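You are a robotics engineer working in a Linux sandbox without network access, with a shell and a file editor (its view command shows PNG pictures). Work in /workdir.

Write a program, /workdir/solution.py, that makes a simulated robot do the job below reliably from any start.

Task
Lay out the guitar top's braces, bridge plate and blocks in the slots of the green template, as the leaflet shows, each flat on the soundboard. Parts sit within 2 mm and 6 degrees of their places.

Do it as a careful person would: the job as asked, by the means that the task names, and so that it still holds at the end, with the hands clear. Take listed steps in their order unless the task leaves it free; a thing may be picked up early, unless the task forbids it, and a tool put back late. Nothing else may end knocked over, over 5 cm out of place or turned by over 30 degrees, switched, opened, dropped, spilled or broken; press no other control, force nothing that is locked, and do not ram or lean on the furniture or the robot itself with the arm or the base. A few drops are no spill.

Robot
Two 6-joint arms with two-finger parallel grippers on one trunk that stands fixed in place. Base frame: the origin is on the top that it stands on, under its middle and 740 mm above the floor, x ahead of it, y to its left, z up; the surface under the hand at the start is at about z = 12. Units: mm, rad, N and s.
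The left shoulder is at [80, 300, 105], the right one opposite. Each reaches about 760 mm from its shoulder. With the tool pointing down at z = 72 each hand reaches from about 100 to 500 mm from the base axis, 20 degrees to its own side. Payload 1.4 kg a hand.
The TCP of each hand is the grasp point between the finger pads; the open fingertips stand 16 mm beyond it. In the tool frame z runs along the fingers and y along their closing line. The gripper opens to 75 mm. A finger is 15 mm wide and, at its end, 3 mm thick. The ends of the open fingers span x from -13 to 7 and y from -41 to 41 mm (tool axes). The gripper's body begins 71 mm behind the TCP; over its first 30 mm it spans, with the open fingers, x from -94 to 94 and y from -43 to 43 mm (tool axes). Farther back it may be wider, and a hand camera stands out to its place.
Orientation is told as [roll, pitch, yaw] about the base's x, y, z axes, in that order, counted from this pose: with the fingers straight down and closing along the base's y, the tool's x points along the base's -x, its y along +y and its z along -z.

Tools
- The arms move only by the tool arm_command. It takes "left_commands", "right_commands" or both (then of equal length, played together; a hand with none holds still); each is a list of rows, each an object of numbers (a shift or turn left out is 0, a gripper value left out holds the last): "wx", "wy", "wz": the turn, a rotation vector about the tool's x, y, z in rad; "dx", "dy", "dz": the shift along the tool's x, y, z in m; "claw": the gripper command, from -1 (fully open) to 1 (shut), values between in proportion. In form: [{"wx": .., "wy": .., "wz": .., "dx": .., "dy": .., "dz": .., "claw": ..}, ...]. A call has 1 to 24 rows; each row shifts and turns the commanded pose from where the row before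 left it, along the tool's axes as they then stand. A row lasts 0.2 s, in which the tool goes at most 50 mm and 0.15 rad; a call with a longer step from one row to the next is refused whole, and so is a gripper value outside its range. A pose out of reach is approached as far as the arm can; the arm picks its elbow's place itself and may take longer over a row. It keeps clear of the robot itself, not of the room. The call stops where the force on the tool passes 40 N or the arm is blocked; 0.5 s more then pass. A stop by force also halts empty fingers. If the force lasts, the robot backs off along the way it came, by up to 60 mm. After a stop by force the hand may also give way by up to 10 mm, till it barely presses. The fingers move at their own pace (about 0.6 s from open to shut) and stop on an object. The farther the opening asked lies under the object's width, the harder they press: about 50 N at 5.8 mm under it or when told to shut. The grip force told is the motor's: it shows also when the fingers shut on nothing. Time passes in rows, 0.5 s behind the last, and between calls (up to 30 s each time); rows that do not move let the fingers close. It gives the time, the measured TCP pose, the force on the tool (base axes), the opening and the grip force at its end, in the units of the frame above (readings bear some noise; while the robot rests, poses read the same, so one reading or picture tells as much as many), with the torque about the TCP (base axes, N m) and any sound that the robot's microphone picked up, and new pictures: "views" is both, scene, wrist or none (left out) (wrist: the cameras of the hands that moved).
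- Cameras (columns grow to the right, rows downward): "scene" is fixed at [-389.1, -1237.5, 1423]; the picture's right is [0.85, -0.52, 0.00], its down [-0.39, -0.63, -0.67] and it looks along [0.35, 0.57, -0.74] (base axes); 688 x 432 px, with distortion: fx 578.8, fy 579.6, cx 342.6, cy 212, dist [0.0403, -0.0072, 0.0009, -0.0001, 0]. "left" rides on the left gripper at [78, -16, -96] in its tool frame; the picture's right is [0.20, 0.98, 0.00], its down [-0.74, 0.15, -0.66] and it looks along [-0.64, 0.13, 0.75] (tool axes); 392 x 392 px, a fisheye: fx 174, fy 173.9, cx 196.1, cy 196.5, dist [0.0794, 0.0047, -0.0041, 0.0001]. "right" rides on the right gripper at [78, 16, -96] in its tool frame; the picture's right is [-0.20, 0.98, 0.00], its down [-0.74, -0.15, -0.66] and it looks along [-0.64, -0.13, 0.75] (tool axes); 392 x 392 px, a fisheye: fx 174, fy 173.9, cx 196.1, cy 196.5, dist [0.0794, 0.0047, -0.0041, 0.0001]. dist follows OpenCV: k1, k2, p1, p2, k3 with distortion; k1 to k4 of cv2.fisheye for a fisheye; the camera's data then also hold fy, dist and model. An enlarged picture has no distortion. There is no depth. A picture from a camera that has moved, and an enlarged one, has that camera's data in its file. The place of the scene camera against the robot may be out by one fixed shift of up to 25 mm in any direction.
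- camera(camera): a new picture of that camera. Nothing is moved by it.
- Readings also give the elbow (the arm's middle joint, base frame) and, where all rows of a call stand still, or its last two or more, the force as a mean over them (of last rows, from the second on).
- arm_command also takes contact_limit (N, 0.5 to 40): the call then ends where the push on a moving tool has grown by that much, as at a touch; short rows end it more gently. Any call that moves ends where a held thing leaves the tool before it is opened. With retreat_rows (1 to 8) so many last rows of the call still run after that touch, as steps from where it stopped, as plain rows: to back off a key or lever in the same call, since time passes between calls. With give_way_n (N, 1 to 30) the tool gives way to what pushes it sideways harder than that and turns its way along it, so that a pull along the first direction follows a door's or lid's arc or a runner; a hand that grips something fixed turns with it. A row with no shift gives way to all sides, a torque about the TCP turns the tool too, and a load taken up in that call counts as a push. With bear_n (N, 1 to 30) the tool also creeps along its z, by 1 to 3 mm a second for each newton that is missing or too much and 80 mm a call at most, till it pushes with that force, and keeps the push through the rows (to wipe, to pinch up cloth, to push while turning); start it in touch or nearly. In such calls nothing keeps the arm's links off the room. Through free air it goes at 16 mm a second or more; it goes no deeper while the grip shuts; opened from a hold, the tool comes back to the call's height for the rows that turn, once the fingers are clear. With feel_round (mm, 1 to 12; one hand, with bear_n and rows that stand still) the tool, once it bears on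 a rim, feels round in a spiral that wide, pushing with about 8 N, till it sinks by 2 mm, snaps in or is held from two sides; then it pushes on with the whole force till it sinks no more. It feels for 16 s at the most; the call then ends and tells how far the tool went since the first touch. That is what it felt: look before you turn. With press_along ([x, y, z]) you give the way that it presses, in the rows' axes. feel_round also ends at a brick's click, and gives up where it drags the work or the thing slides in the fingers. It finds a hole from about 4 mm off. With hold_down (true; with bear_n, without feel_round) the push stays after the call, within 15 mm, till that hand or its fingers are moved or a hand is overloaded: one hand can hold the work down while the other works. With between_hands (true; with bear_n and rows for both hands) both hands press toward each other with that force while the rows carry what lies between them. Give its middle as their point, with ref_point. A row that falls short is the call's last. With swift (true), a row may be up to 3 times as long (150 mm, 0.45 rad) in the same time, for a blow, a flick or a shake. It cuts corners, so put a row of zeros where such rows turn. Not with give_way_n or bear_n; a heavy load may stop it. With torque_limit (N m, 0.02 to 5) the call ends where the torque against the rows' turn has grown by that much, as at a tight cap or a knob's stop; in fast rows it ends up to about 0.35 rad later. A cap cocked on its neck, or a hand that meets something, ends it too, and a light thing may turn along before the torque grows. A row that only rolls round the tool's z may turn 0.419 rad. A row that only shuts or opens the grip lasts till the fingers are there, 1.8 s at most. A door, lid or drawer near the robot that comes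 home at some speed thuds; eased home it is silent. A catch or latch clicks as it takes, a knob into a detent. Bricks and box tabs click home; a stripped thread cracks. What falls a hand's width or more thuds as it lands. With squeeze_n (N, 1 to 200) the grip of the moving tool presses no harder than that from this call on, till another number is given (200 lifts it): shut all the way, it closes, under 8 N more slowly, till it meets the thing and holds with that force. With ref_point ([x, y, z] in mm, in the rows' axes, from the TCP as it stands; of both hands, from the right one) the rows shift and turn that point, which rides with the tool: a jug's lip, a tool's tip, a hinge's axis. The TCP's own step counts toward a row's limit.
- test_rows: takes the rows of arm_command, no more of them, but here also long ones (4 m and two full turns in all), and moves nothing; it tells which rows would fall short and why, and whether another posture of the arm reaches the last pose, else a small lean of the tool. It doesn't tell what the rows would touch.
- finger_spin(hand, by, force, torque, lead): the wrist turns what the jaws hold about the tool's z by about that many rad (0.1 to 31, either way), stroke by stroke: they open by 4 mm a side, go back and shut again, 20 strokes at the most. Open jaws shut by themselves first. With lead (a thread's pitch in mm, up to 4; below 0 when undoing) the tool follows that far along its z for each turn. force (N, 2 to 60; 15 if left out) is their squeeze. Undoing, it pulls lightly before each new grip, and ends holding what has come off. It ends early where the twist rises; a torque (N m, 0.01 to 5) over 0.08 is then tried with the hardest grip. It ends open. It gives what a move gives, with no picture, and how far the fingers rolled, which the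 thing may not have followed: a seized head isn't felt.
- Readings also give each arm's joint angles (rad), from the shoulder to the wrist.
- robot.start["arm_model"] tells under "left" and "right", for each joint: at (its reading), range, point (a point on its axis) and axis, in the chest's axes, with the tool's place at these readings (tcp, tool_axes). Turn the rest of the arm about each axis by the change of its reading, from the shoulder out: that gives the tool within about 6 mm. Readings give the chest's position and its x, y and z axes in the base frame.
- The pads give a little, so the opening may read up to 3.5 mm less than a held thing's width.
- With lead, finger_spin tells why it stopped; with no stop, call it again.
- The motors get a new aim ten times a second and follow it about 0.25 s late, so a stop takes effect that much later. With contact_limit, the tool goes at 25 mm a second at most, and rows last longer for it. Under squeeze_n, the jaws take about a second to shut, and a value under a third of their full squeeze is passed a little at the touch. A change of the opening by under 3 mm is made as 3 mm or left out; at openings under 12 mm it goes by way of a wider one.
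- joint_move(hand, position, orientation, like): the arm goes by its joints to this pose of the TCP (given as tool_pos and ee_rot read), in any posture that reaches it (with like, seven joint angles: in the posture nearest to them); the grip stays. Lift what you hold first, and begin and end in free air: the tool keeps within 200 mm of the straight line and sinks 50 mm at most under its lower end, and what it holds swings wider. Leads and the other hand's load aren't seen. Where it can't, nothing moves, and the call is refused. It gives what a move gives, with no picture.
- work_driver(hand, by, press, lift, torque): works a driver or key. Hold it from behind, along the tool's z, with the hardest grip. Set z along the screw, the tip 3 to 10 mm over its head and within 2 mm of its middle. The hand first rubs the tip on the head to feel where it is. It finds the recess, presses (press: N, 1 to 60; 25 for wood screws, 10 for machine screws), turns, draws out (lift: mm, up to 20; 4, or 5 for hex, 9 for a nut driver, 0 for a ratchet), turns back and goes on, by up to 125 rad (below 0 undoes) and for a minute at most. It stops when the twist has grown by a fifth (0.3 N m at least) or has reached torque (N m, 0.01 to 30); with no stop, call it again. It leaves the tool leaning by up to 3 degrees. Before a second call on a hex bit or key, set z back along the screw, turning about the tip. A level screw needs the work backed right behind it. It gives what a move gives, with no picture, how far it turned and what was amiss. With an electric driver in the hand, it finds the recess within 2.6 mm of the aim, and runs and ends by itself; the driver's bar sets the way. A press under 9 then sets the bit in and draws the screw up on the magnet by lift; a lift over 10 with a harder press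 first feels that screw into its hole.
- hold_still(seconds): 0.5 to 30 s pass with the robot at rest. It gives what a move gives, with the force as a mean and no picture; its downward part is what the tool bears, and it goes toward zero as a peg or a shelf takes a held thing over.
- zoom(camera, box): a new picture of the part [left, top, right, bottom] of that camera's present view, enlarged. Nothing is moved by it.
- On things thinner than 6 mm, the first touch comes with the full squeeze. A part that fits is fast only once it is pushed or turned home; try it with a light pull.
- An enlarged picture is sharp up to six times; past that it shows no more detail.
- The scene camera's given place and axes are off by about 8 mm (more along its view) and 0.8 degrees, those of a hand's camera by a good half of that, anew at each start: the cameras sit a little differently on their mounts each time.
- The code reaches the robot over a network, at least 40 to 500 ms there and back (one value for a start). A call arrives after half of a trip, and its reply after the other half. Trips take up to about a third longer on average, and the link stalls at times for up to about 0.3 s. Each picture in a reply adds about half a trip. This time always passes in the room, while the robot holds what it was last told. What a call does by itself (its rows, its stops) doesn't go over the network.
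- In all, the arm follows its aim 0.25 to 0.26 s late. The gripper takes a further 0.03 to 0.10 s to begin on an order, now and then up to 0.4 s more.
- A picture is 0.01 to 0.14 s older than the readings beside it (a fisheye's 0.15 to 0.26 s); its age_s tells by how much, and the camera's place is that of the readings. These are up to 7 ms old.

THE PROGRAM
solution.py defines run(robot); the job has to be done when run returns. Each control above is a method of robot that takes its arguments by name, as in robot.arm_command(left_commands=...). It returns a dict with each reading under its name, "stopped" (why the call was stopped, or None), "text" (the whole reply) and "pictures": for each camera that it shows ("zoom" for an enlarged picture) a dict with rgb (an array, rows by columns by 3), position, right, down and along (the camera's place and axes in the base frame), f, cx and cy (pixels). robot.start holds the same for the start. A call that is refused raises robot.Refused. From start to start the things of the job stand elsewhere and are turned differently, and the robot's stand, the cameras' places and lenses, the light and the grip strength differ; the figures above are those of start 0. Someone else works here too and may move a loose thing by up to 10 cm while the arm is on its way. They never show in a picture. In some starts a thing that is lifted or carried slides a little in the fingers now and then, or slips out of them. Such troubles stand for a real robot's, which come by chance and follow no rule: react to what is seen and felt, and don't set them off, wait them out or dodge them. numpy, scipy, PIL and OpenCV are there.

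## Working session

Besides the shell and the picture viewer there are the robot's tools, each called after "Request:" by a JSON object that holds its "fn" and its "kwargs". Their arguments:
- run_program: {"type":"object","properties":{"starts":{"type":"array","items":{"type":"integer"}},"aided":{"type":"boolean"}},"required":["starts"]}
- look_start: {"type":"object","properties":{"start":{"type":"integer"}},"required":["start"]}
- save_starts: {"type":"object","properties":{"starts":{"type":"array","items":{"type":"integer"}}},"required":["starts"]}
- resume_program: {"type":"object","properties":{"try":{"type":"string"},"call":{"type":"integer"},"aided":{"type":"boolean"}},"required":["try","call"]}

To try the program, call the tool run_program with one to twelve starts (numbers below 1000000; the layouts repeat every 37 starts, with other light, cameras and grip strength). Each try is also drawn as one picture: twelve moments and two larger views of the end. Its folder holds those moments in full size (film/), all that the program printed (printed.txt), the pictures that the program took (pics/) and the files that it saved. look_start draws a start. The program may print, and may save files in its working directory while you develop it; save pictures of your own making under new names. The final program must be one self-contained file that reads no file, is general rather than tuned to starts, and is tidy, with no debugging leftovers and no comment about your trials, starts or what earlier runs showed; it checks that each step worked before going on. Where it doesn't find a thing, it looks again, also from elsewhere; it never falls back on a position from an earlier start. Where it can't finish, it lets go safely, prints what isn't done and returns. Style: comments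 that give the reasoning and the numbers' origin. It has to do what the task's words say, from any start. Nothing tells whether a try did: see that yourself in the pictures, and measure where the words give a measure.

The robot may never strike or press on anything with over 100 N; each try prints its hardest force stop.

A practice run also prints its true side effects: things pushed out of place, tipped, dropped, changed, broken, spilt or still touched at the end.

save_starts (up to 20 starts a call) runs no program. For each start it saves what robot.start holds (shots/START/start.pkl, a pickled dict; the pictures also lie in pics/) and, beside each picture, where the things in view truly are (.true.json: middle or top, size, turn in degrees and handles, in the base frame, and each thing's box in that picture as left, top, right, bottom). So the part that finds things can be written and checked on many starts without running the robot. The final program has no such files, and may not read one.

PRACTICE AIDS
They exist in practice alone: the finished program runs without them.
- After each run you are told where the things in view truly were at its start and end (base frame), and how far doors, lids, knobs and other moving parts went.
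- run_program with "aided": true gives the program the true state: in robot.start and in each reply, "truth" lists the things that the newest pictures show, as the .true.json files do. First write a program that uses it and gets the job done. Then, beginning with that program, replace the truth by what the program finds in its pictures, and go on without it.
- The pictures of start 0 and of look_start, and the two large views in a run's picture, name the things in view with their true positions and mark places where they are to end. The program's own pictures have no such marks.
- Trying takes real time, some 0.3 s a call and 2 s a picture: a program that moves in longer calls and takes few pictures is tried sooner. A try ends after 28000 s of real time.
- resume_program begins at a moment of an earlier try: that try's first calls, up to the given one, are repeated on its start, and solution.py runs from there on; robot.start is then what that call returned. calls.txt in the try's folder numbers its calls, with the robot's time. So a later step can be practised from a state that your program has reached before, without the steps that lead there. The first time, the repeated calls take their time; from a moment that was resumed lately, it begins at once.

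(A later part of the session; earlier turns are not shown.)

```bash
cd /workdir; cat src/40_arm.py src/50_space.py
```

```text
# ----------------------------------------------------------------------------------------------
# An arm: its moves, its camera and its calibration
# ----------------------------------------------------------------------------------------------

class Setback(Exception):
    """A step did not work; whoever catches this looks at things anew."""


class Arm:
    """`q`, `goal` and `aim` are joint angles as read, as wanted and as commanded."""

    FULL_OPENING = 75.0
    ROW_UNITS = np.array([1000, 1000, 1000, 1, 1, 1])
    FRICTION = np.array([1.5, 2.5, 2, 9, 9, 8]) / 1000  # how far each joint stops short of its aim

    def __init__(self, robot, side):
        start = robot.start
        self.robot, self.side = robot, side
        chest = frame(np.transpose(start["chest axes"]), start["chest position"])
        self.linkage = Linkage(start["arm_model"][side], chest)
        self.zero, self.stand = np.zeros(6), np.eye(4)  # the errors of the joints' zeros and of the foot
        self.part = self.grip = None  # what it holds, and that part's pose in the tool's frame
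        self.note(start)
        self.aim = self.goal = self.q
        self.first_picture = start["pictures"][side]
        self.mount = self.finger_mount = inverse(self.linkage.tool(self.q)) @ View(self.first_picture).pose

    def note(self, reply):
        read = frame(Rotation.from_euler("xyz", reply[f"{self.side}_ee_rot"]).as_matrix(), reply[f"{self.side}_tool_pos"])
        self.q = self.linkage.solve(read @ TOOL_DOWN)
        self.opening = reply[f"{self.side}_width"]
        self.force = np.array(reply.get(f"{self.side}_mean force", reply[f"{self.side}_ft_force"]))
        if self.part is not None:
            self.part.pose = self.tool @ self.grip

    def frames(self, q):
        """Where the links truly are at these readings."""
        return [self.stand @ pose for pose in self.linkage.frames(q + self.zero + self.linkage.sag(q))]

    @property
    def tool(self):
        return self.frames(self.q)[-1]

    def solve(self, tool):
        """The readings at which the tool truly has these poses."""
        q = self.linkage.solve(inverse(self.stand) @ tool) - self.zero
        return q - self.linkage.sag(q - self.linkage.sag(q))

    def send(self, aims, opening=None, **options):
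        """Play one row for each aim."""
        if self.linkage.room(aims[-1]) < -0.01:
            raise Setback(f"the {self.side} arm does not reach that far")
        for first in range(0, len(aims), 24):
            rows, commanded = [], self.linkage.tool(self.aim)
            for pose in self.linkage.tool(np.array(aims[first:first + 24])):
                # The robot rounds a row to 0.1 mm and 0.1 mrad; the next row makes up for that.
                step = (to_twist(inverse(commanded) @ pose) / self.ROW_UNITS).round(4)
                commanded = commanded @ from_twist(step * self.ROW_UNITS)
                rows.append(dict(zip(("dx", "dy", "dz", "wx", "wy", "wz"), step.tolist())))
            if opening is not None:
                rows[0]["claw"] = float(np.clip(1 - 2 * opening / self.FULL_OPENING, -1, 1))
            try:
                reply = self.robot.arm_command(**{f"{self.side}_commands": rows}, **options)
            except self.robot.Refused as refusal:
                raise Setback(f"a move was refused: {refusal}")
            self.note(reply)
            keep('send', self.side, self.aim, self.linkage.solve(commanded), self.q, np.array(aims[first:first + 24]), self.force, reply['text'])  #DEV
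            stopped = reply["stopped"] or next((reply[key] for key in reply if "out of reach" in key), None)
            if not stopped and norm((self.linkage.tool(self.q) - commanded)[:3, 3]) > 20:
                stopped = "the hand is far from its aim"
            self.aim = self.linkage.solve(commanded)
            if stopped:
                self.aim = self.goal = self.q
                log('stop', stopped)  #DEV
                raise Setback(f"the {self.side} arm was stopped: {stopped}")

    def follow(self, postures, pace=35.0, rest=3):
        """Go through postures at up to `pace` mm a row, easing in and out, and come to rest."""
        corners = np.array([self.goal, *postures])
        dense = np.vstack([corners[:1], *(np.linspace(a, b, 21)[1:] for a, b in zip(corners, corners[1:]))])
        poses = self.linkage.tool(dense)
        steps = to_twist(inverse(poses[:-1]) @ poses[1:])
        effort = np.r_[0, np.cumsum(np.maximum(norm(steps[:, :3]) / pace, norm(steps[:, 3:]) / (0.03 + pace / 340)))]
        count = int(np.ceil(effort[-1])) + 2
        speeds = np.minimum(np.minimum(np.arange(1, count + 1), np.arange(count, 0, -1)), 3)
        marks = np.cumsum(speeds) / speeds.sum() * effort[-1]
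        aims, lead = [], self.aim - self.goal
        for goal in np.transpose([np.interp(marks, effort, angles) for angles in dense.T]):
            # Each joint is aimed ahead by what its friction holds it back.
            lead = np.clip(lead + 10 * (goal - self.goal), -self.FRICTION, self.FRICTION)
            self.goal = goal
            aims.append(goal + lead)
        self.send([*aims, *[aims[-1]] * rest])

    def settle(self):
        """Shake the friction out of the joints, which shows where the robot really aims.

        All rows are relative, so without this a small difference would never be made good.
        """
        self.send([self.goal + self.FRICTION * size for size in np.repeat([2.5, -2, 1.5, -1.1, 0.7, 0], 2)])
        off = to_twist(inverse(self.linkage.tool(self.aim)) @ self.linkage.tool(self.q))
        log('settle', tw(from_twist(off)))  #DEV
        trust = 1 if norm(off * [1, 1, 1, 200, 200, 200]) > 2.5 else 0.5  # any call scatters by half a mm
        self.aim = self.goal = self.aim + trust * (self.q - self.aim)

    def glide(self, *tools, pace=12.0, rest=1):
        """Go through tool poses that lie near each other."""
        self.follow(self.solve(np.array(tools)), pace, rest)
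        log('glide off', (self.tool - tools[-1])[:3, 3].round(1), 'dq', (1000 * (self.q - self.goal)).round(), 'F', self.force)  #DEV

    def lift(self, tool):
        """Rise to a pose, or, if that is out of reach, about as high by leaning the upper arm back."""
        posture = self.solve(tool)
        if self.linkage.room(posture) < 0.02:
            lever = norm(self.tool[:2, 3] - self.linkage.foot[:2])
            posture = self.goal - np.eye(6)[1] * min((tool - self.tool)[2, 3] / lever, 0.3)
        self.follow([np.clip(posture, self.linkage.low + 0.02, self.linkage.high - 0.02)], 12)

    def lower(self, tool, depth):
        """Come down to a pose and go on by steps till the hand lags and bears on something."""
        self.glide(tool, pace=6)
        free_force, free_lag = min(self.force[2], 3), min((self.tool - tool)[2, 3], 1)
        for sunk in np.arange(2, depth + 1.5, 1.5):
            self.glide(shift(z=-sunk) @ tool)
            lag = (self.tool - tool)[2, 3] + sunk
            if lag - free_lag > 1.3 and self.force[2] - free_force > 3:
                return True
            free_lag = min(free_lag, (lag + free_lag) / 2)
        return False

    def open_to(self, opening, squeeze=200):
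        self.send([self.aim] * 3, opening, squeeze_n=squeeze)

    def look(self):
        return View(self.robot.camera(camera=self.side)["pictures"][self.side], self)

    def zoom(self, points, least=0.19):
        """An enlarged view of the points, at least so many rad to each side (0.19 is six times)."""
        lens = View(self.first_picture, self)

        def window(points):
            local = place(inverse(lens.pose), points)
            plane = local[:, :2] / np.maximum(local[:, 2:], 0.05 * norm(local)[:, None])
            return np.array([plane.min(0), plane.max(0)])

        # The picture spans the box's corners without the fisheye's bend, so work back from that span.
        low, high = np.clip(window(points), -1.9, 1.9)
        middle = (low + high) / 2
        wanted = middle + np.array([[-1], [1]]) * np.clip(0.55 * max(high - low), least * np.hypot(1, norm(middle)), 1.3)
        centre = lens.project(place(lens.pose, (*middle, 1)))
        box = least_squares(lambda box: (window(lens.eye + lens.rays(box[[[0, 1], [0, 3], [2, 1], [2, 3]]])) - wanted).ravel(),
                            np.clip(np.r_[centre - 8, centre + 8], 1, lens.size[0] - 1), bounds=(0, lens.size[0])).x
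        log('box', box, wanted.ravel())  #DEV
        return View(self.robot.zoom(camera=self.side, box=box.tolist())["pictures"]["zoom"], self)

    def find_mount(self):
        """See where the camera truly sits by looking at the fingers at three openings."""
        views = []
        for opening in (self.FULL_OPENING, 40, 10):
            self.open_to(opening)
            views.append(self.zoom(place(self.tool, [(7, y, z) for y in (-42, 42) for z in (20, -10)])))
        fit = Fingers().fit(views)
        log('mount', self.side, fit.share, tw(inverse(views[0].tool) @ fit.pose))  #DEV
        if fit.share > 0.7:
            self.mount = self.finger_mount = inverse(fit.pose) @ views[0].pose
        return fit.share > 0.7


class Calibration:
    """The errors of both arms and the template's pose, from sightings of the template and the bench."""

    # How large an arm's errors may well be: joint zeros, the pose of its foot, its camera's mount.
    SPREAD = np.array([0.02, 0.012, 0.012, 0.04, 0.04, 0.04, 8, 4, 2, 0.01, 0.025, 0.001, 0.2, 0.2, 0.2, 0.006, 0.006, 0.006])

    def __init__(self, arms, template_pose):
        self.arms, self.template_pose = arms, template_pose
        self.sightings = {arm.side: [] for arm in arms}
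        self.levels = {arm.side: [] for arm in arms}
        self.values = np.r_[template_pose[:3, 3], yaw_of(template_pose), np.zeros(len(self.SPREAD) * len(arms))]

    def add(self, view, fit):
        camera = inverse(fit.pose) @ view.pose
        # The fit's uncertainty, carried over to the camera, plus the arm's own play (1 mm, 4 mrad).
        back = camera[:3, :3].T
        carry = np.block([[back, back @ np.cross(camera[:3, 3], np.eye(3))], [np.zeros((3, 3)), back]])
        spread = carry @ inverse(fit.information) @ carry.T + np.diag([1] * 3 + [0.004 ** 2] * 3)
        self.sightings[view.side].append((view.q, camera, inverse(np.linalg.cholesky(spread))))

    def add_level(self, arm, point, doubt):
        """Note that a point, as the arm now sees or feels it, lies on the bench."""
        self.levels[arm.side].append((arm.q, place(inverse(arm.tool), [point]), doubt))

    @staticmethod
    def unpack(arm, errors):
        foot = shift(*arm.linkage.foot)
        return errors[:6], foot @ from_twist(errors[6:12]) @ inverse(foot), from_twist(errors[12:]) @ arm.finger_mount

    def misfit(self, values):
        template = flat_pose(*values[:4])
        misfits = [[(values[2] - TEMPLATE_HEIGHT) / 0.3]]
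        for arm, errors in zip(self.arms, values[4:].reshape(len(self.arms), -1)):
            zero, stand, mount = self.unpack(arm, errors)
            misfits.append(errors / self.SPREAD)
            if self.sightings[arm.side]:
                q, cameras, weights = map(np.array, zip(*self.sightings[arm.side]))
                tools = stand @ arm.linkage.tool(q + zero + arm.linkage.sag(q))
                misfits.append((weights @ to_twist(inverse(template @ cameras) @ tools @ mount)[..., None]).ravel())
            if self.levels[arm.side]:
                q, points, doubts = map(np.array, zip(*self.levels[arm.side]))
                tools = stand @ arm.linkage.tool(q + zero + arm.linkage.sag(q))
                misfits.append(place_each(tools, points)[:, 0, 2] / doubts)
        return np.concatenate(misfits)

    def solve(self):
        self.values = least_squares(self.misfit, self.values, loss="soft_l1", f_scale=2, x_scale="jac", max_nfev=15).x
        self.template_pose = flat_pose(*self.values[:4])
        for arm, errors in zip(self.arms, self.values[4:].reshape(len(self.arms), -1)):
            arm.zero, arm.stand, arm.mount = self.unpack(arm, errors)


# ----------------------------------------------------------------------------------------------
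# Free space, and ways through it
# ----------------------------------------------------------------------------------------------

# Balls (tool x, y, z, radius) that cover the gripper with its camera, and a finger from its pad out.
HAND_BALLS = np.array([(x, y, -72, 20) for x in (-78, -44, -10) for y in (-28, 0, 28)]
                      + [(-44, 0, -110, 45), (-44, 0, -166, 50), (45, 0, -100, 20), (84, 14, -104, 22), (84, -14, -104, 22)])
FINGER_BALLS = np.array([(x, radius, z, radius) for z, back, radius in
                         ((14.4, -3.5, 1.6), (8, -10, 2.2), (0, -18, 3), (-14, -33, 4.2), (-28, -55, 7.5), (-45, -80, 11))
                         for x in np.linspace(back, FINGERTIP_X[1] - radius, 3)])


def hand_balls(opening):
    finger = FINGER_BALLS + [0, opening / 2, 0, 0]
    return np.vstack([HAND_BALLS, finger, finger * [1, -1, 1, 1]])


def ground_mask(view, doubt=0.0):
    """The pixels that show the bench, the template, or something small with bench all round it.

    Those within `doubt` (rad) of anything else are left out.
    """
    rgb, clear = cv2.GaussianBlur(view.rgb, (0, 0), 0.8), view.clear_pixels(3)
    warm = (rgb[..., :2].max(-1) + 8) / (rgb[..., 2] + 8) > 1.18  # wall, floor and paper stay under 1.1
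    mask = ((warm | (greenness(rgb) > 0.08) & (rgb[..., 1] > rgb[..., 2])) & clear).astype(np.uint8)
    outlines = cv2.findContours(cv2.erode(mask, None), cv2.RETR_EXTERNAL, cv2.CHAIN_APPROX_SIMPLE)[0]
    # Drawings on the leaflets have these colours too, but make small patches.
    large = [outline for outline in outlines if cv2.contourArea(outline) > 0.08 * mask.size]
    mask = cv2.dilate(cv2.drawContours(np.zeros_like(mask), large, -1, 1, cv2.FILLED), None) > 0
    return mask & (distance_transform_edt(mask | ~clear) > doubt * view.focal[0])


class Space:
    """What the arms must keep clear of: the robot, the parts, and all that was not seen to be free.

    A line of sight that ends on the bench runs through free air, and nothing hangs over the bench.
    So each cell of a plan keeps the lowest height at which such a line has crossed it.
    """

    CELL, LAYER = 10.0, 20.0
    CORNER = np.array([-300.0, -1150.0, 0.0])
    FOLD_RADIUS, FOLD_HEIGHT = 265.0, 240.0  # the room round and over its foot that a folded arm takes

    def __init__(self, arms):
        self.arms, self.parts = arms, []
        self.cells = self.CORNER + self.CELL * np.stack([*np.mgrid[:126, :231], np.zeros((126, 231))], -1)
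        self.levels = np.arange(0, 641, self.LAYER)
        self.random = np.random.default_rng(0)
        self.forget()

    def forget(self):
        self.free_from = np.full(self.cells.shape[:2], np.inf)
        for arm in self.arms:
            self.free_from[norm(self.cells - arm.linkage.foot) < self.FOLD_RADIUS] = self.FOLD_HEIGHT
        # The robot's base has its own model, and behind it there is only the open room.
        self.free_from[(self.distance_to_base(self.cells) < 40) | (self.cells[..., 0] < 0)] = 0
        self.distances = None

    def carve(self, view, doubt=0.0):
        mask = ground_mask(view, doubt).astype(np.float32)
        for z in self.levels[self.levels < view.eye[2] - 30]:
            points = self.cells + z * UP
            steep = norm(points - view.eye) < 2.6 * (view.eye[2] - z)  # flat lines magnify any error
            self.free_from[(self.free_from > z) & steep & (sample(mask, view.project(points)) > 0.9)] = z
        self.distances = None

    def distance_to_unseen(self, points):
        if self.distances is None:
            free = self.levels >= np.where(self.free_from > 40, self.free_from, 0)[..., None]
            self.distances = distance_transform_edt(free, (self.CELL, self.CELL, self.LAYER)) - self.CELL / 2
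        index = (points - self.CORNER) / (self.CELL, self.CELL, self.LAYER)
        return map_coordinates(self.distances, np.moveaxis(index, -1, 0), order=1, mode="nearest")

    def distance_to_base(self, points):
        """From the mast, and from the arms' feet with their plates (sizes from pictures)."""
        distances = [box_distance(points, np.eye(4), (-300, -45, 0), (45, 45, 900))]
        for foot in (arm.linkage.foot for arm in self.arms):
            distances += [segment_distance(points, foot, foot + 105 * UP) - 55,
                          box_distance(points, shift(*foot), (-37, -101, 0), (37, 101, 22))]
        return np.minimum.reduce(distances)

    def distance_to_robot(self, points, moving):
        distance = self.distance_to_base(points)
        for arm in self.arms:
            if arm is not moving:
                joints = [pose[:3, 3] for pose in arm.frames(arm.q)[1:]] + [(arm.tool @ arm.mount)[:3, 3]]
                for a, b in zip(joints, joints[1:]):
                    distance = np.minimum(distance, segment_distance(points, a, b) - 85)
        return distance

    def distance_to_parts(self, points, but=None):
        distance = np.full(points.shape[:-1], 1e3)
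        for part in self.parts:
            if part is not but:
                half = part.shape.size / 2
                distance = np.minimum(distance, box_distance(points, part.pose, half * [-1, -1, 0], half * [1, 1, 2]))
        return distance

    def clearance(self, arm, postures, opening, part=None, grip=None, floor=LOW_THINGS):
        """For each posture, the least gap between the arm, with its load, and anything else."""
        _, shoulder, elbow, forearm, _, tool = arm.frames(postures)
        shoulder, elbow, forearm = (pose[:, None, :3, 3] for pose in (shoulder, elbow, forearm))
        balls = hand_balls(opening)
        points, radii = place_each(tool, balls[:, :3]), balls[:, 3]
        if grip is not None:
            load = place_each(tool @ grip, part.shape.outline)
            points, radii = np.concatenate([points, load], 1), np.r_[radii, np.zeros(load.shape[1])]
        own = (segment_distance(points, shoulder, elbow) - 42 - radii).min(1)
        links = elbow + (forearm - elbow) * np.linspace(0, 1, 5)[:, None]
        points, radii = np.concatenate([points, links], 1), np.r_[radii, 45, 45, 45, 45, 50]
        gaps = np.minimum.reduce([self.distance_to_unseen(points), self.distance_to_robot(points, arm),
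                                  self.distance_to_parts(points, part), points[..., 2] - floor])
        return np.minimum(own, (gaps - radii).min(1))

    def route(self, arm, goal, floor=LOW_THINGS):
        """Postures that lead to the goal: the shortest free way through a net of random ones."""
        def clearance(postures):
            return self.clearance(arm, postures, arm.opening, arm.part, arm.grip, floor)

        ends = np.array([arm.q, goal])
        for count, scatter in ((0, 0), (200, 0.12), (500, 0.3), (1000, 0.6)):
            mixes = self.random.uniform(size=(count, 1)) + self.random.normal(0, scatter, (count, 4))[:, [0, 1, 1, 1, 2, 3]]
            nodes = ends[0] + np.clip(mixes, 0, 1) * (ends[1] - ends[0])
            nodes += self.random.normal(0, scatter, (count, 6)) * [0.3, 1, 1, 0.6, 0.3, 0.6]
            nodes = nodes[arm.linkage.room(nodes) > 0.06]
            nodes = np.vstack([ends, nodes])
            margins = np.minimum(clearance(nodes) - 1, 12)
            usable = np.r_[0, 1, 2 + np.flatnonzero(margins[2:] == 12)[:70]]
            nodes, margins = nodes[usable], margins[usable]
            swing = norm((nodes[:, None] - nodes) * [450, 450, 350, 260, 200, 160])  # about the way in mm
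            height = arm.linkage.tool(nodes)[:, 2, 3]
            cost = (swing + 20) * (1 + (height[:, None] + height) / (200 if arm.part else 2000))
            free = set()
            for _ in range(250):
                previous, way = dijkstra(cost, indices=1, return_predecessors=True)[1], [0]
                if previous[0] < 0:
                    break
                while way[-1] != 1:
                    a, b = way[-1], previous[way[-1]]
                    steps = int(swing[a, b] / 12) + 2
                    if (a, b) not in free:
                        if (clearance(np.linspace(nodes[a], nodes[b], steps)) < np.linspace(margins[a], margins[b], steps)).any():
                            cost[a, b] = cost[b, a] = np.inf
                            break
                        free.add((a, b))
                    way.append(b)
                else:
                    return nodes[way[1:]]
        raise Setback(f"no free way for the {arm.side} arm")

    def viewpoints(self, arm, points, distance, toward, spin, floor):
        """Postures from which the camera sees the points from about that way and distance, best first."""
        count = 3000
        ways = unit(toward + self.random.normal(size=(count, 3)) * self.random.uniform(0, 0.6, (count, 1)))
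        spans = distance * np.exp(self.random.normal(0.1, 0.3, count))
        # The gripper and the lens leave a window of 0.35 by 0.8 rad to each side, 0.1 rad off the tool's z.
        eyes = (shift(*(points.mean(0) + ways * spans[:, None]).T) @ turn(2, np.arctan2(ways[:, 1], ways[:, 0]))
                @ turn(1, np.arccos(ways[:, 2])) @ turn(2, self.random.uniform(-np.pi, np.pi, count)) @ TOOL_DOWN)
        postures = arm.solve(eyes @ turn(1, 0.1) @ shift(*-arm.mount[:3, 3]))
        outside = (abs(unit(place_each(inverse(eyes), points))[..., :2]) - (0.3, 0.6)).max((1, 2)).clip(0)
        cost = 3 * norm(ways - toward) + 3 * abs(np.log(spans / distance)) + 0.25 * norm(postures - arm.q) + 30 * outside
        if spin is not None:
            cost += abs(postures[:, 5] - spin)
        postures = postures[np.argsort(cost)]
        postures = postures[arm.linkage.room(postures) > 0.06]
        return postures[self.clearance(arm, postures, arm.opening, floor=floor) > 15]
```

```bash
cd /workdir; cat src/60_survey.py src/35_parts.py
```

```text
# ----------------------------------------------------------------------------------------------
# Getting to know the bench
# ----------------------------------------------------------------------------------------------

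class Part:
    def __init__(self, shape, pose):
        self.shape, self.pose = shape, pose
        self.slot = None  # once it was seen to sit in one
        self.laid = False  # whether the robot has laid it on the bare bench

    @property
    def solid(self):
        return moved_planes(self.shape.planes, self.pose)

    @property
    def corners(self):
        return place(self.pose, self.shape.corners)

    @property
    def lowest(self):
        return self.corners[:, 2].min()

    @property
    def middle(self):
        return place(self.pose, self.shape.middle)


class Survey:
    """Moves the arms about, and finds the template and the parts with the hands' cameras."""

    FOLDED = np.array([0, -0.55, 1.35, 1.68, 0, 0])  # the hand 300 mm up and within 240 mm of the foot
    OVER_BLOCKS = 85.0
    SLANTS = (0.6, -0.5, 0.0)  # of the first, second and third close look at a patch

    def __init__(self, robot):
        self.robot = robot
        self.arms = [Arm(robot, side) for side in ("left", "right")]
        self.space = Space(self.arms)
        self.parts = self.space.parts
        self.template = Template()
        self.calibration = None
        self.random = self.space.random
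        self.patches = []  # of wood colour, not yet explained
        self.examined = []  # patches that showed no missing part, once for each close look
        self.bare = np.zeros(self.space.cells.shape[:2], bool)  # cells seen to be empty bench
        self.seen_from = np.full(self.bare.shape, np.inf)  # the least distance from which each was seen

    def folded(self, arm, azimuth, spin):
        """A folded posture; both angles count toward the arm's own side."""
        return self.FOLDED + np.sign(arm.linkage.foot[1]) * np.array([azimuth, 0, 0, 0, 0, spin])

    def park(self, arm):
        posture = self.folded(arm, 1.3, 0)
        if norm(arm.q - posture) > 0.2:
            arm.follow(self.space.route(arm, posture), rest=0)

    def travel(self, arm, posture, floor=LOW_THINGS):
        """Take an arm to a posture by a free way, with the other one folded away."""
        for other in self.arms:
            if other is not arm:
                self.park(other)
        arm.follow(self.space.route(arm, posture, floor), 25 if arm.part else 35)
        if norm((arm.tool - arm.frames(posture)[-1])[:3, 3]) > 5:
            arm.settle()
            arm.follow([posture])

    def look_at(self, arm, points, distance, toward=UP, spin=None):
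        for posture in self.space.viewpoints(arm, np.atleast_2d(points), distance, toward, spin, self.OVER_BLOCKS)[:3]:
            try:
                return self.travel(arm, posture, self.OVER_BLOCKS)
            except Setback:
                continue
        raise Setback("no place to look from")

    def begin(self):
        """Fold the arms, look all round, and calibrate on the template."""
        for arm in self.arms:
            mounted = arm.find_mount()
            drawn_in = self.FOLDED + arm.q * [1, 0, 0, 0, 0, 1]
            arm.follow([drawn_in, self.folded(arm, 1.3, 0)])
            if not mounted and not arm.find_mount():
                raise Setback(f"the {arm.side} camera does not show its fingers")
        sweep = []
        for arm in self.arms:
            for azimuth in np.linspace(1.5, -0.9, 5):
                arm.follow([self.folded(arm, azimuth, 1.5)])
                sweep.append((arm, arm.look()))
                self.space.carve(sweep[-1][1], doubt=0.08)  # an uncalibrated hand is some degrees off
            arm.follow([self.folded(arm, 1.3, 0)], rest=0)
        scene = View(self.robot.camera(camera="scene")["pictures"]["scene"])
        for view in [scene, *sorted((view for _, view in sweep), key=lambda v: -(greenness(v.rgb) > 0.15).sum())[:3]]:
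            if self.calibrate(self.template.search(view, (300, 0), 600, np.radians(np.arange(0, 360, 4)))[0]):
                break
        else:
            raise Setback("the template was not found")
        self.space.forget()
        for arm, view in sweep:
            view.anchor(arm)
            self.take_in(view)
            keep('sweep', view)  #DEV

    def calibrate(self, guess):
        """Sight the template with both arms from several sides. Tells whether it is where guessed."""
        self.calibration = Calibration(self.arms, guess)
        for arm in sorted(self.arms, key=lambda a: norm(a.linkage.foot - guess[:3, 3])):
            inward = unit(arm.linkage.foot - guess[:3, 3])
            for distance, slant, spin in ((350, 0.5, 0), (240, 0.3, 1.5), (300, 0.9, -1.5), (220, 0.3, 0)):
                pose = self.calibration.template_pose
                try:
                    self.look_at(arm, place(pose, (20, 0, 0)), distance, unit(UP + slant * inward), spin)
                    self.sight_template([arm.zoom(place(pose, self.template.points), least=0.5)], 150)
                    self.calibration.solve()
                except Setback as setback:
                    log(setback)  #DEV
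                    continue
            if not self.calibration.sightings[arm.side]:
                return False
        return True

    def sight_template(self, views, span=40):
        self.template.solids = [part.solid for part in self.parts]
        fit = self.template.find(views, self.calibration.template_pose, span)
        keep('sight', views, fit)  #DEV
        log('sight', views[0].side, fit.share, fit.count, tw(inverse(self.calibration.template_pose) @ fit.pose))  #DEV
        if fit.share < 0.6 or fit.count < 100:
            raise Setback("the template does not show")
        self.calibration.add(views[0], fit)
        return fit.pose

    def distance_to_board(self, points):
        return box_distance(points * [1, 1, 0] + 10 * UP, self.calibration.template_pose, *BOARD)

    def within_reach(self, points):
        return (np.min([norm(points - arm.linkage.foot) for arm in self.arms], 0) < 760) & (points[..., 0] > -30)

    def solids(self, but=None):
        """What may hide a part: the other parts, the work board and the lower half of the template."""
        board = [(x, y, z) for x, y in itertools.product(*np.transpose(BOARD)[:2]) for z in (0, BOARD_HEIGHT)]
        sheet = [(x, y, z) for x, y in OUTLINE[::4] for z in (0, TEMPLATE_HEIGHT - 3)]
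        under = self.calibration.template_pose @ shift(z=-TEMPLATE_HEIGHT)
        return ([part.solid for part in self.parts if part is not but]
                + [moved_planes(hull_planes(points), under) for points in (board, sheet)])

    def wood_on_bench(self, view, masks, where=True):
        ground = view.on_level(np.stack(np.meshgrid(*map(np.arange, view.size)), -1), BOARD_HEIGHT)
        return [patch for patch in patches_in(view, masks, where & (self.distance_to_board(ground) > 3))
                if self.within_reach(patch.middle) and np.median(self.distance_to_board(patch.points)) > 7]

    def take_in(self, view):
        """Note the free space, the bare bench and the wood that a wide view shows. Gives the wood's patches."""
        cells, masks = self.space.cells, wood_masks(view)
        self.space.carve(view)
        distances = norm(cells - view.eye)
        better = (distances < np.minimum(2.2 * view.eye[2], np.maximum(self.seen_from, 330))) \
            & (sample(view.clear_pixels(10).astype(np.float32), view.project(cells)) > 0.9)
        around = np.array([(x, y, 0) for x in (-3.3, 0, 3.3) for y in (-3.3, 0, 3.3)])
        if better.any():
            self.bare[better] = sample(masks["bench"], view.project(cells[better][:, None] + around)).min(1) > 0.5
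            self.seen_from[better] = distances[better]
        patches = self.wood_on_bench(view, masks, ground_mask(view))
        self.patches += patches
        return patches

    def explained(self, patch):
        return hidden(patch.eye, patch.points, [part.solid for part in self.parts], 6 + patch.distance / 40).mean() > 0.8

    def look_with_either(self, points, distance, toward=UP):
        """Look at points with the nearer empty hand, or else with the other. Gives the arm that does."""
        for arm in sorted(self.arms, key=lambda a: norm(a.linkage.foot - points.mean(0))):
            if arm.part is None:
                with contextlib.suppress(Setback):
                    self.look_at(arm, points, distance, toward)
                    return arm
        raise Setback("no place to look from")

    def side_view(self, a, b, slant, lengthwise=0.0):
        """The way from which to see the top and the handier side and end of a part that lies from a to b."""
        inward = min((arm.linkage.foot - (a + b) / 2 for arm in self.arms), key=norm)
        inward *= np.sign(norm(inward) - 230)  # close to its foot an arm can only look from farther out
        across, along = (way * np.sign(dot(way, inward)) for way in (unit(np.cross(b - a, UP)), unit(b - a)))
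        return unit(UP + slant * across + lengthwise * along)

    def examine(self, patch, slant):
        """Look closely at a patch, and add the part that makes it to the known ones."""
        self.examined.append(patch)
        ends = patch.ends(self.random)
        arm = self.look_with_either(ends, 190 + 0.3 * norm(ends[1] - ends[0]), self.side_view(*ends, slant))

        def same(patch, others):
            return sorted((other for other in others if patch.gap(other) < 30 and not self.explained(other)), key=patch.gap)[:1]

        for wide in same(patch, self.take_in(arm.look())):
            patch.points = wide.points
            view = arm.zoom(grown(wide.points, 12))
            masks = wood_masks(view)
            for close in same(wide, self.wood_on_bench(view, masks)):
                missing = self.missing()
                shapes = dict.fromkeys(LOWER_CROSS if shape.notch else shape for shape in missing + [SPACER])
                found = recognise(view, masks[patch.wood], close, shapes, self.solids(), self.random)
                if found and found[0].notch:
                    found = self.tell_cross_brace(arm, found[1])
                if found and found[0] is SPACER:
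                    self.examined += [patch] * len(self.SLANTS)
                elif found and found[0] in missing:
                    part = Part(*found)
                    self.parts.append(part)
                    if not part.shape.thin and part.lowest < 8:
                        self.calibration.add_level(arm, part.middle * [1, 1, 0] + part.lowest * UP, 3)

    def tell_cross_brace(self, arm, pose):
        """Which cross brace lies there and which way round, by its notch; None if that doesn't show."""
        view = arm.zoom(grown(place(pose, [(NOTCH_X, 0, 8), (-NOTCH_X, 0, 8)]), 20))
        signs = notch_signs(view, pose)
        log('notch', signs.ravel(), pp(pose))  #DEV
        keep('notch', view, pose)  #DEV
        second, first = np.sort(signs.ravel())[-2:]
        face, end = np.unravel_index(signs.argmax(), (2, 2))
        if first > max(0.08, 2.5 * second):
            return (LOWER_CROSS, UPPER_CROSS)[face], pose @ turn(2, np.pi * end)
        return None

    def missing(self):
        shapes = [slot.shape for slot in SLOTS]
        for part in self.parts:
            shapes.remove(part.shape)
        return shapes

    def search(self, near=None):
        """Look for the missing parts: at each patch of wood, where the bench was seen worst, at each patch again."""
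        cells = self.space.cells
        for _ in range(80):
            woods = {shape.wood for shape in self.missing()}
            self.patches = [patch for patch in self.patches if patch.wood in woods and not self.explained(patch)]
            if not woods:
                break
            here = min((arm.tool[:3, 3] for arm in self.arms), key=lambda point: point[2]) if near is None else near
            looks = {patch: sum(patch.gap(other) < 15 or patch is other for other in self.examined) for patch in self.patches}
            fewest = min(looks.values(), default=len(self.SLANTS))
            on_bench = self.within_reach(cells) & (distance_transform_edt(~self.bare) < 6)
            poorly_seen = cv2.blur((on_bench & (self.seen_from > 380)).astype(np.float32), (15, 15)) * on_bench
            with contextlib.suppress(Setback):
                if fewest > 0 and poorly_seen.max() > 0.04:
                    target = cells.reshape(-1, 3)[(poorly_seen / (norm(cells - here) + 200)).argmax()]
                    self.seen_from[(norm(cells - target) < 80) & (self.seen_from > 380)] = 380
                    log('explore', target)  #DEV
                    self.take_in(self.look_with_either(target[None], 260).look())
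                elif fewest < len(self.SLANTS):
                    self.examine(min((patch for patch in looks if looks[patch] == fewest),
                                     key=lambda patch: norm(patch.middle - here) + patch.distance), self.SLANTS[fewest])
                else:
                    break
        self.calibration.solve()


# ----------------------------------------------------------------------------------------------
# Seeing the wooden parts
# ----------------------------------------------------------------------------------------------

def tint(rgb):
    """A hue that neither shade nor the bench's grain changes: pale wood lies some 0.07 over the
    bench's, red wood 0.15 or more under it, the template far over it."""
    return np.log(rgb + 5) @ np.array([-0.65, 1, -0.35], np.float32)


def warmth(rgb):
    """About 0.3 on the bench and on pale wood, 0 on grey things."""
    return np.log(rgb + 5) @ np.array([1, 0, -1], np.float32)


def wood_masks(view):
    """How much each pixel looks like pale wood, red wood and bare bench (0 to 1)."""
    rgb = cv2.GaussianBlur(view.rgb, (0, 0), 0.8 if view.lens else 1.3)
    hue, warm, clear = tint(rgb), warmth(rgb), view.clear_pixels(2)
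    bench = clear & (warm > 0.15) & (abs(hue + 0.035) < 0.055)
    usual_hue, usual_warmth = (np.median(hue[bench]), np.median(warm[bench])) if bench.mean() > 0.1 else (-0.04, 0.3)
    hue, grey = hue - usual_hue, (warm < usual_warmth - 0.17) & (rgb[..., 1] < 235)
    pale = np.clip((hue - 0.02) / 0.03, 0, 1) * ~grey * (greenness(rgb) < 0.05)
    red = np.clip((-hue - 0.05) / 0.05, 0, 1)
    return {"pale": (pale * clear).astype(np.float32), "red": (red * clear).astype(np.float32),
            "bench": ((1 - pale) * (1 - red) * (clear & ~grey & (hue < 0.05))).astype(np.float32)}


class Silhouette:
    """The outline of a part, less what the given solids hide."""

    def __init__(self, shape, solids=()):
        self.shape, self.solids = shape, solids

    def rim(self, eyes):
        """For eyes in the part's frame: which edge points are on the outline, and the way out of it."""
        shape = self.shape
        sight = eyes[..., None, :] - shape.edge_points
        outward = unit(np.cross(shape.edge_ways, sight))
        outward *= np.sign(dot(outward, shape.faces_a + shape.faces_b))[..., None]
        return dot(sight, shape.faces_a) * dot(sight, shape.faces_b) < 0, outward

    def edges(self, view, pose):
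        shape = self.shape
        use, outward = self.rim(place(inverse(pose), view.eye))
        # The outline runs along the rounding of an edge, a little inside the sharp corner.
        axis = (shape.faces_a + shape.faces_b) / (1 + dot(shape.faces_a, shape.faces_b))[:, None]
        points = shape.edge_points + EDGE_ROUNDING * (outward - axis)
        use &= view.shows(place(pose, points), self.solids)
        return points[use], shape.edge_ways[use], outward[use], None

    def judge(self, view, profiles, inner, outer, kinds):
        change = slope_of(profiles)
        slope = np.hypot(change.mean(-1), 3 * (change[..., 1] - change[..., 0]))
        step = tint(inner) - tint(outer)
        if self.shape.wood == "red":
            return slope, (tint(inner) < -0.09) & (step < -0.05)
        wooden = (abs(tint(inner) - 0.05) < 0.085) & (warmth(inner) > 0.03) & (slope > 0.6)
        apart = (step > 0.025) | (step < -0.08) | (warmth(inner) - warmth(outer) > 0.12)
        return slope, wooden * np.where(apart, 1, 0.15 * (outer[..., 1] < 0.8 * inner[..., 1]))

    def match(self, view, mask, poses, reach, every=1):
        """For each pose, the share of the outline that has wood `reach` mm inside and none outside."""
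        use, outward = self.rim(place_each(inverse(poses), view.eye[None])[:, 0])
        use, outward, points = use[:, ::every], outward[:, ::every], self.shape.edge_points[::every]
        inner, outer = (sample(mask, view.project(place_each(poses, points + way * outward))) for way in (-reach, reach))
        return (use * inner * (1 - outer)).sum(1) / use.sum(1)

    def search(self, view, mask, poses, spread, random):
        """Improve the best of the poses by ever smaller random steps."""
        for scale, reach in ((1, 3), (0.5, 2.5), (0.25, 1.5), (0.12, 1), (0, 0.7)):
            pixels_per_mm = view.focal[0] / norm(poses[0, :3, 3] - view.eye)
            soft = cv2.GaussianBlur(mask, (0, 0), 0.6 * reach * pixels_per_mm)
            best = poses[np.argsort(-self.match(view, soft, poses, reach, 2))[:5]]
            poses = np.array([*best, *(pose @ from_twist(twist) for pose in best
                                       for twist in random.normal(size=(30, 6)) * spread * scale)])
        return poses[0]


def resting_spread(pose, aside, height, yaw, tilt):
    """How far a resting part may be off, in its own axes, whichever face it lies on."""
    upright = abs(pose[2, :3]) > 0.7
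    return np.r_[np.where(upright, height, aside), np.where(upright, yaw, tilt)]


class Patch:
    """A patch of wood colour in a view, laid out on the level of what lies on the bench."""

    def __init__(self, view, wood, pixels, floor):
        self.wood, self.eye, self.floor = wood, view.eye, floor
        self.points = view.on_level(pixels[::len(pixels) // 400 + 1], floor + (7 if wood == "pale" else 20))
        self.middle = self.points.mean(0)
        self.distance = norm(self.middle - self.eye)
        self.area = len(pixels) * (self.distance / view.focal[0]) ** 2

    def gap(self, other):
        """How far most of this patch lies from another of the same wood."""
        return np.median(norm(self.points[::4, None] - other.points[::4]).min(1)) if self.wood == other.wood else np.inf

    def ends(self, random):
        """The ends of its longest straight stretch: two parts that touch make one patch."""
        a, b = self.points[random.integers(len(self.points), size=(2, 80))]
        near = norm(np.cross(self.points[:, None] - a, unit(b - a))) < (11 if self.wood == "pale" else 40)
        points = self.points[near[:, (near.sum(0) * (norm(b - a) > 5)).argmax()]]
        way = np.linalg.svd(points - points.mean(0), full_matrices=False)[2][0]
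        along = (points - points.mean(0)) @ way
        return points.mean(0) + np.outer([along.min(), along.max()], way)


def patches_in(view, masks, where, floor=0.0):
    patches = []
    for wood in ("pale", "red"):
        count, labels, stats, _ = cv2.connectedComponentsWithStats(((masks[wood] > 0.5) & where).astype(np.uint8))
        patches += [Patch(view, wood, np.argwhere(labels == label)[:, ::-1], floor)
                    for label in range(1, count) if stats[label, cv2.CC_STAT_AREA] >= 8]
    return [patch for patch in patches if (120 if patch.wood == "pale" else 500) < patch.area < 25000]


def recognise(view, mask, patch, shapes, solids, random):
    """Which of the shapes makes a patch in an enlarged view, and in which pose; None if none does."""
    a, b = patch.ends(random)
    count, found = 300, []
    for shape in shapes:
        if shape.wood != patch.wood or shape.wood == "pale" and abs(norm(b - a) - shape.length) > 12 + 0.1 * shape.length:
            continue
        outline, loose = Silhouette(shape, solids), shape is FLAT_BRACE  # it may lean on its stand
        yaws = np.arctan2(*(b - a)[1::-1]) + np.pi * np.arange(count) + random.normal(0, 4 / shape.length, count)
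        if shape.height > LOW_THINGS:
            yaws = random.uniform(0, np.pi, count)
        # Upright, and then on a stand if it is thin, or else fallen on its side.
        for roll, lift in ((0, 0), (0, STAND_HEIGHT) if shape.thin else (np.pi / 2, 0)):
            height = patch.floor + lift + (shape.width if roll else shape.height) / 2
            middle = view.eye + ((a + b) / 2 - view.eye) * (view.eye[2] - height) / (view.eye[2] - a[2])
            poses = (flat_pose(*random.normal(middle, (3, 3, 2), (count, 3)).T, yaws)
                     @ turn(0, random.normal(roll, 0.4 * loose, count)) @ shift(*-shape.middle))
            spread = resting_spread(turn(0, roll), 2.5, 2, 4 / shape.length, 0.005) + loose * np.array([0, 0, 0, 0.2, 0.02, 0])
            start = outline.search(view, mask, poses, spread, random)
            fit = fit_edges(outline, [view], start, (4, 2, 1.2, 0.8, 0.5), 2 * spread)
            if fit.count > 25:
                found.append((fit.error + 0.3 * roll, fit.share, shape, fit.pose))
    found.sort(key=lambda entry: entry[0])
    log('recognise', patch.wood, patch.middle.round(), round(norm(b - a)), [(e[2].name, round(float(e[0]), 2), round(float(e[1]), 2), pp(e[3])[2:4].tolist()) for e in found[:3]])  #DEV
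    keep('recognise', view, patch.points, patch.wood, [e[2:] for e in found[:1]])  #DEV
    return found[0][2:] if found and found[0][1] > 0.65 else None


def notch_signs(view, pose):
    """How much a cross brace's look changes where a notch may be: (top, foot) by (at -x, at +x)."""
    side = np.sign(place(inverse(pose), view.eye)[1]) * LOWER_CROSS.width / 2
    steps = np.arange(-14, 14.1, 0.5)
    signs = np.zeros((2, 2))
    for row, lines in enumerate(([(y, LOWER_CROSS.height) for y in (-2, 0, 2)], [(side, z) for z in (3, 4.5, 6)])):
        for column, x in enumerate((NOTCH_X, -NOTCH_X)):
            rgb = sample(view.rgb, view.project(place(pose, [[(x + step, y, z) for step in steps] for y, z in lines]))).mean(0)
            looks = gaussian_filter1d(np.c_[np.log(rgb[:, 1] + 5), 3 * tint(rgb)], 2, axis=0)
            change = norm(looks - np.median(looks[abs(steps) > 8], 0))
            signs[row, column] = np.percentile(change[abs(steps) < 6], 75) - change[abs(steps) > 8].mean()
    return signs
```

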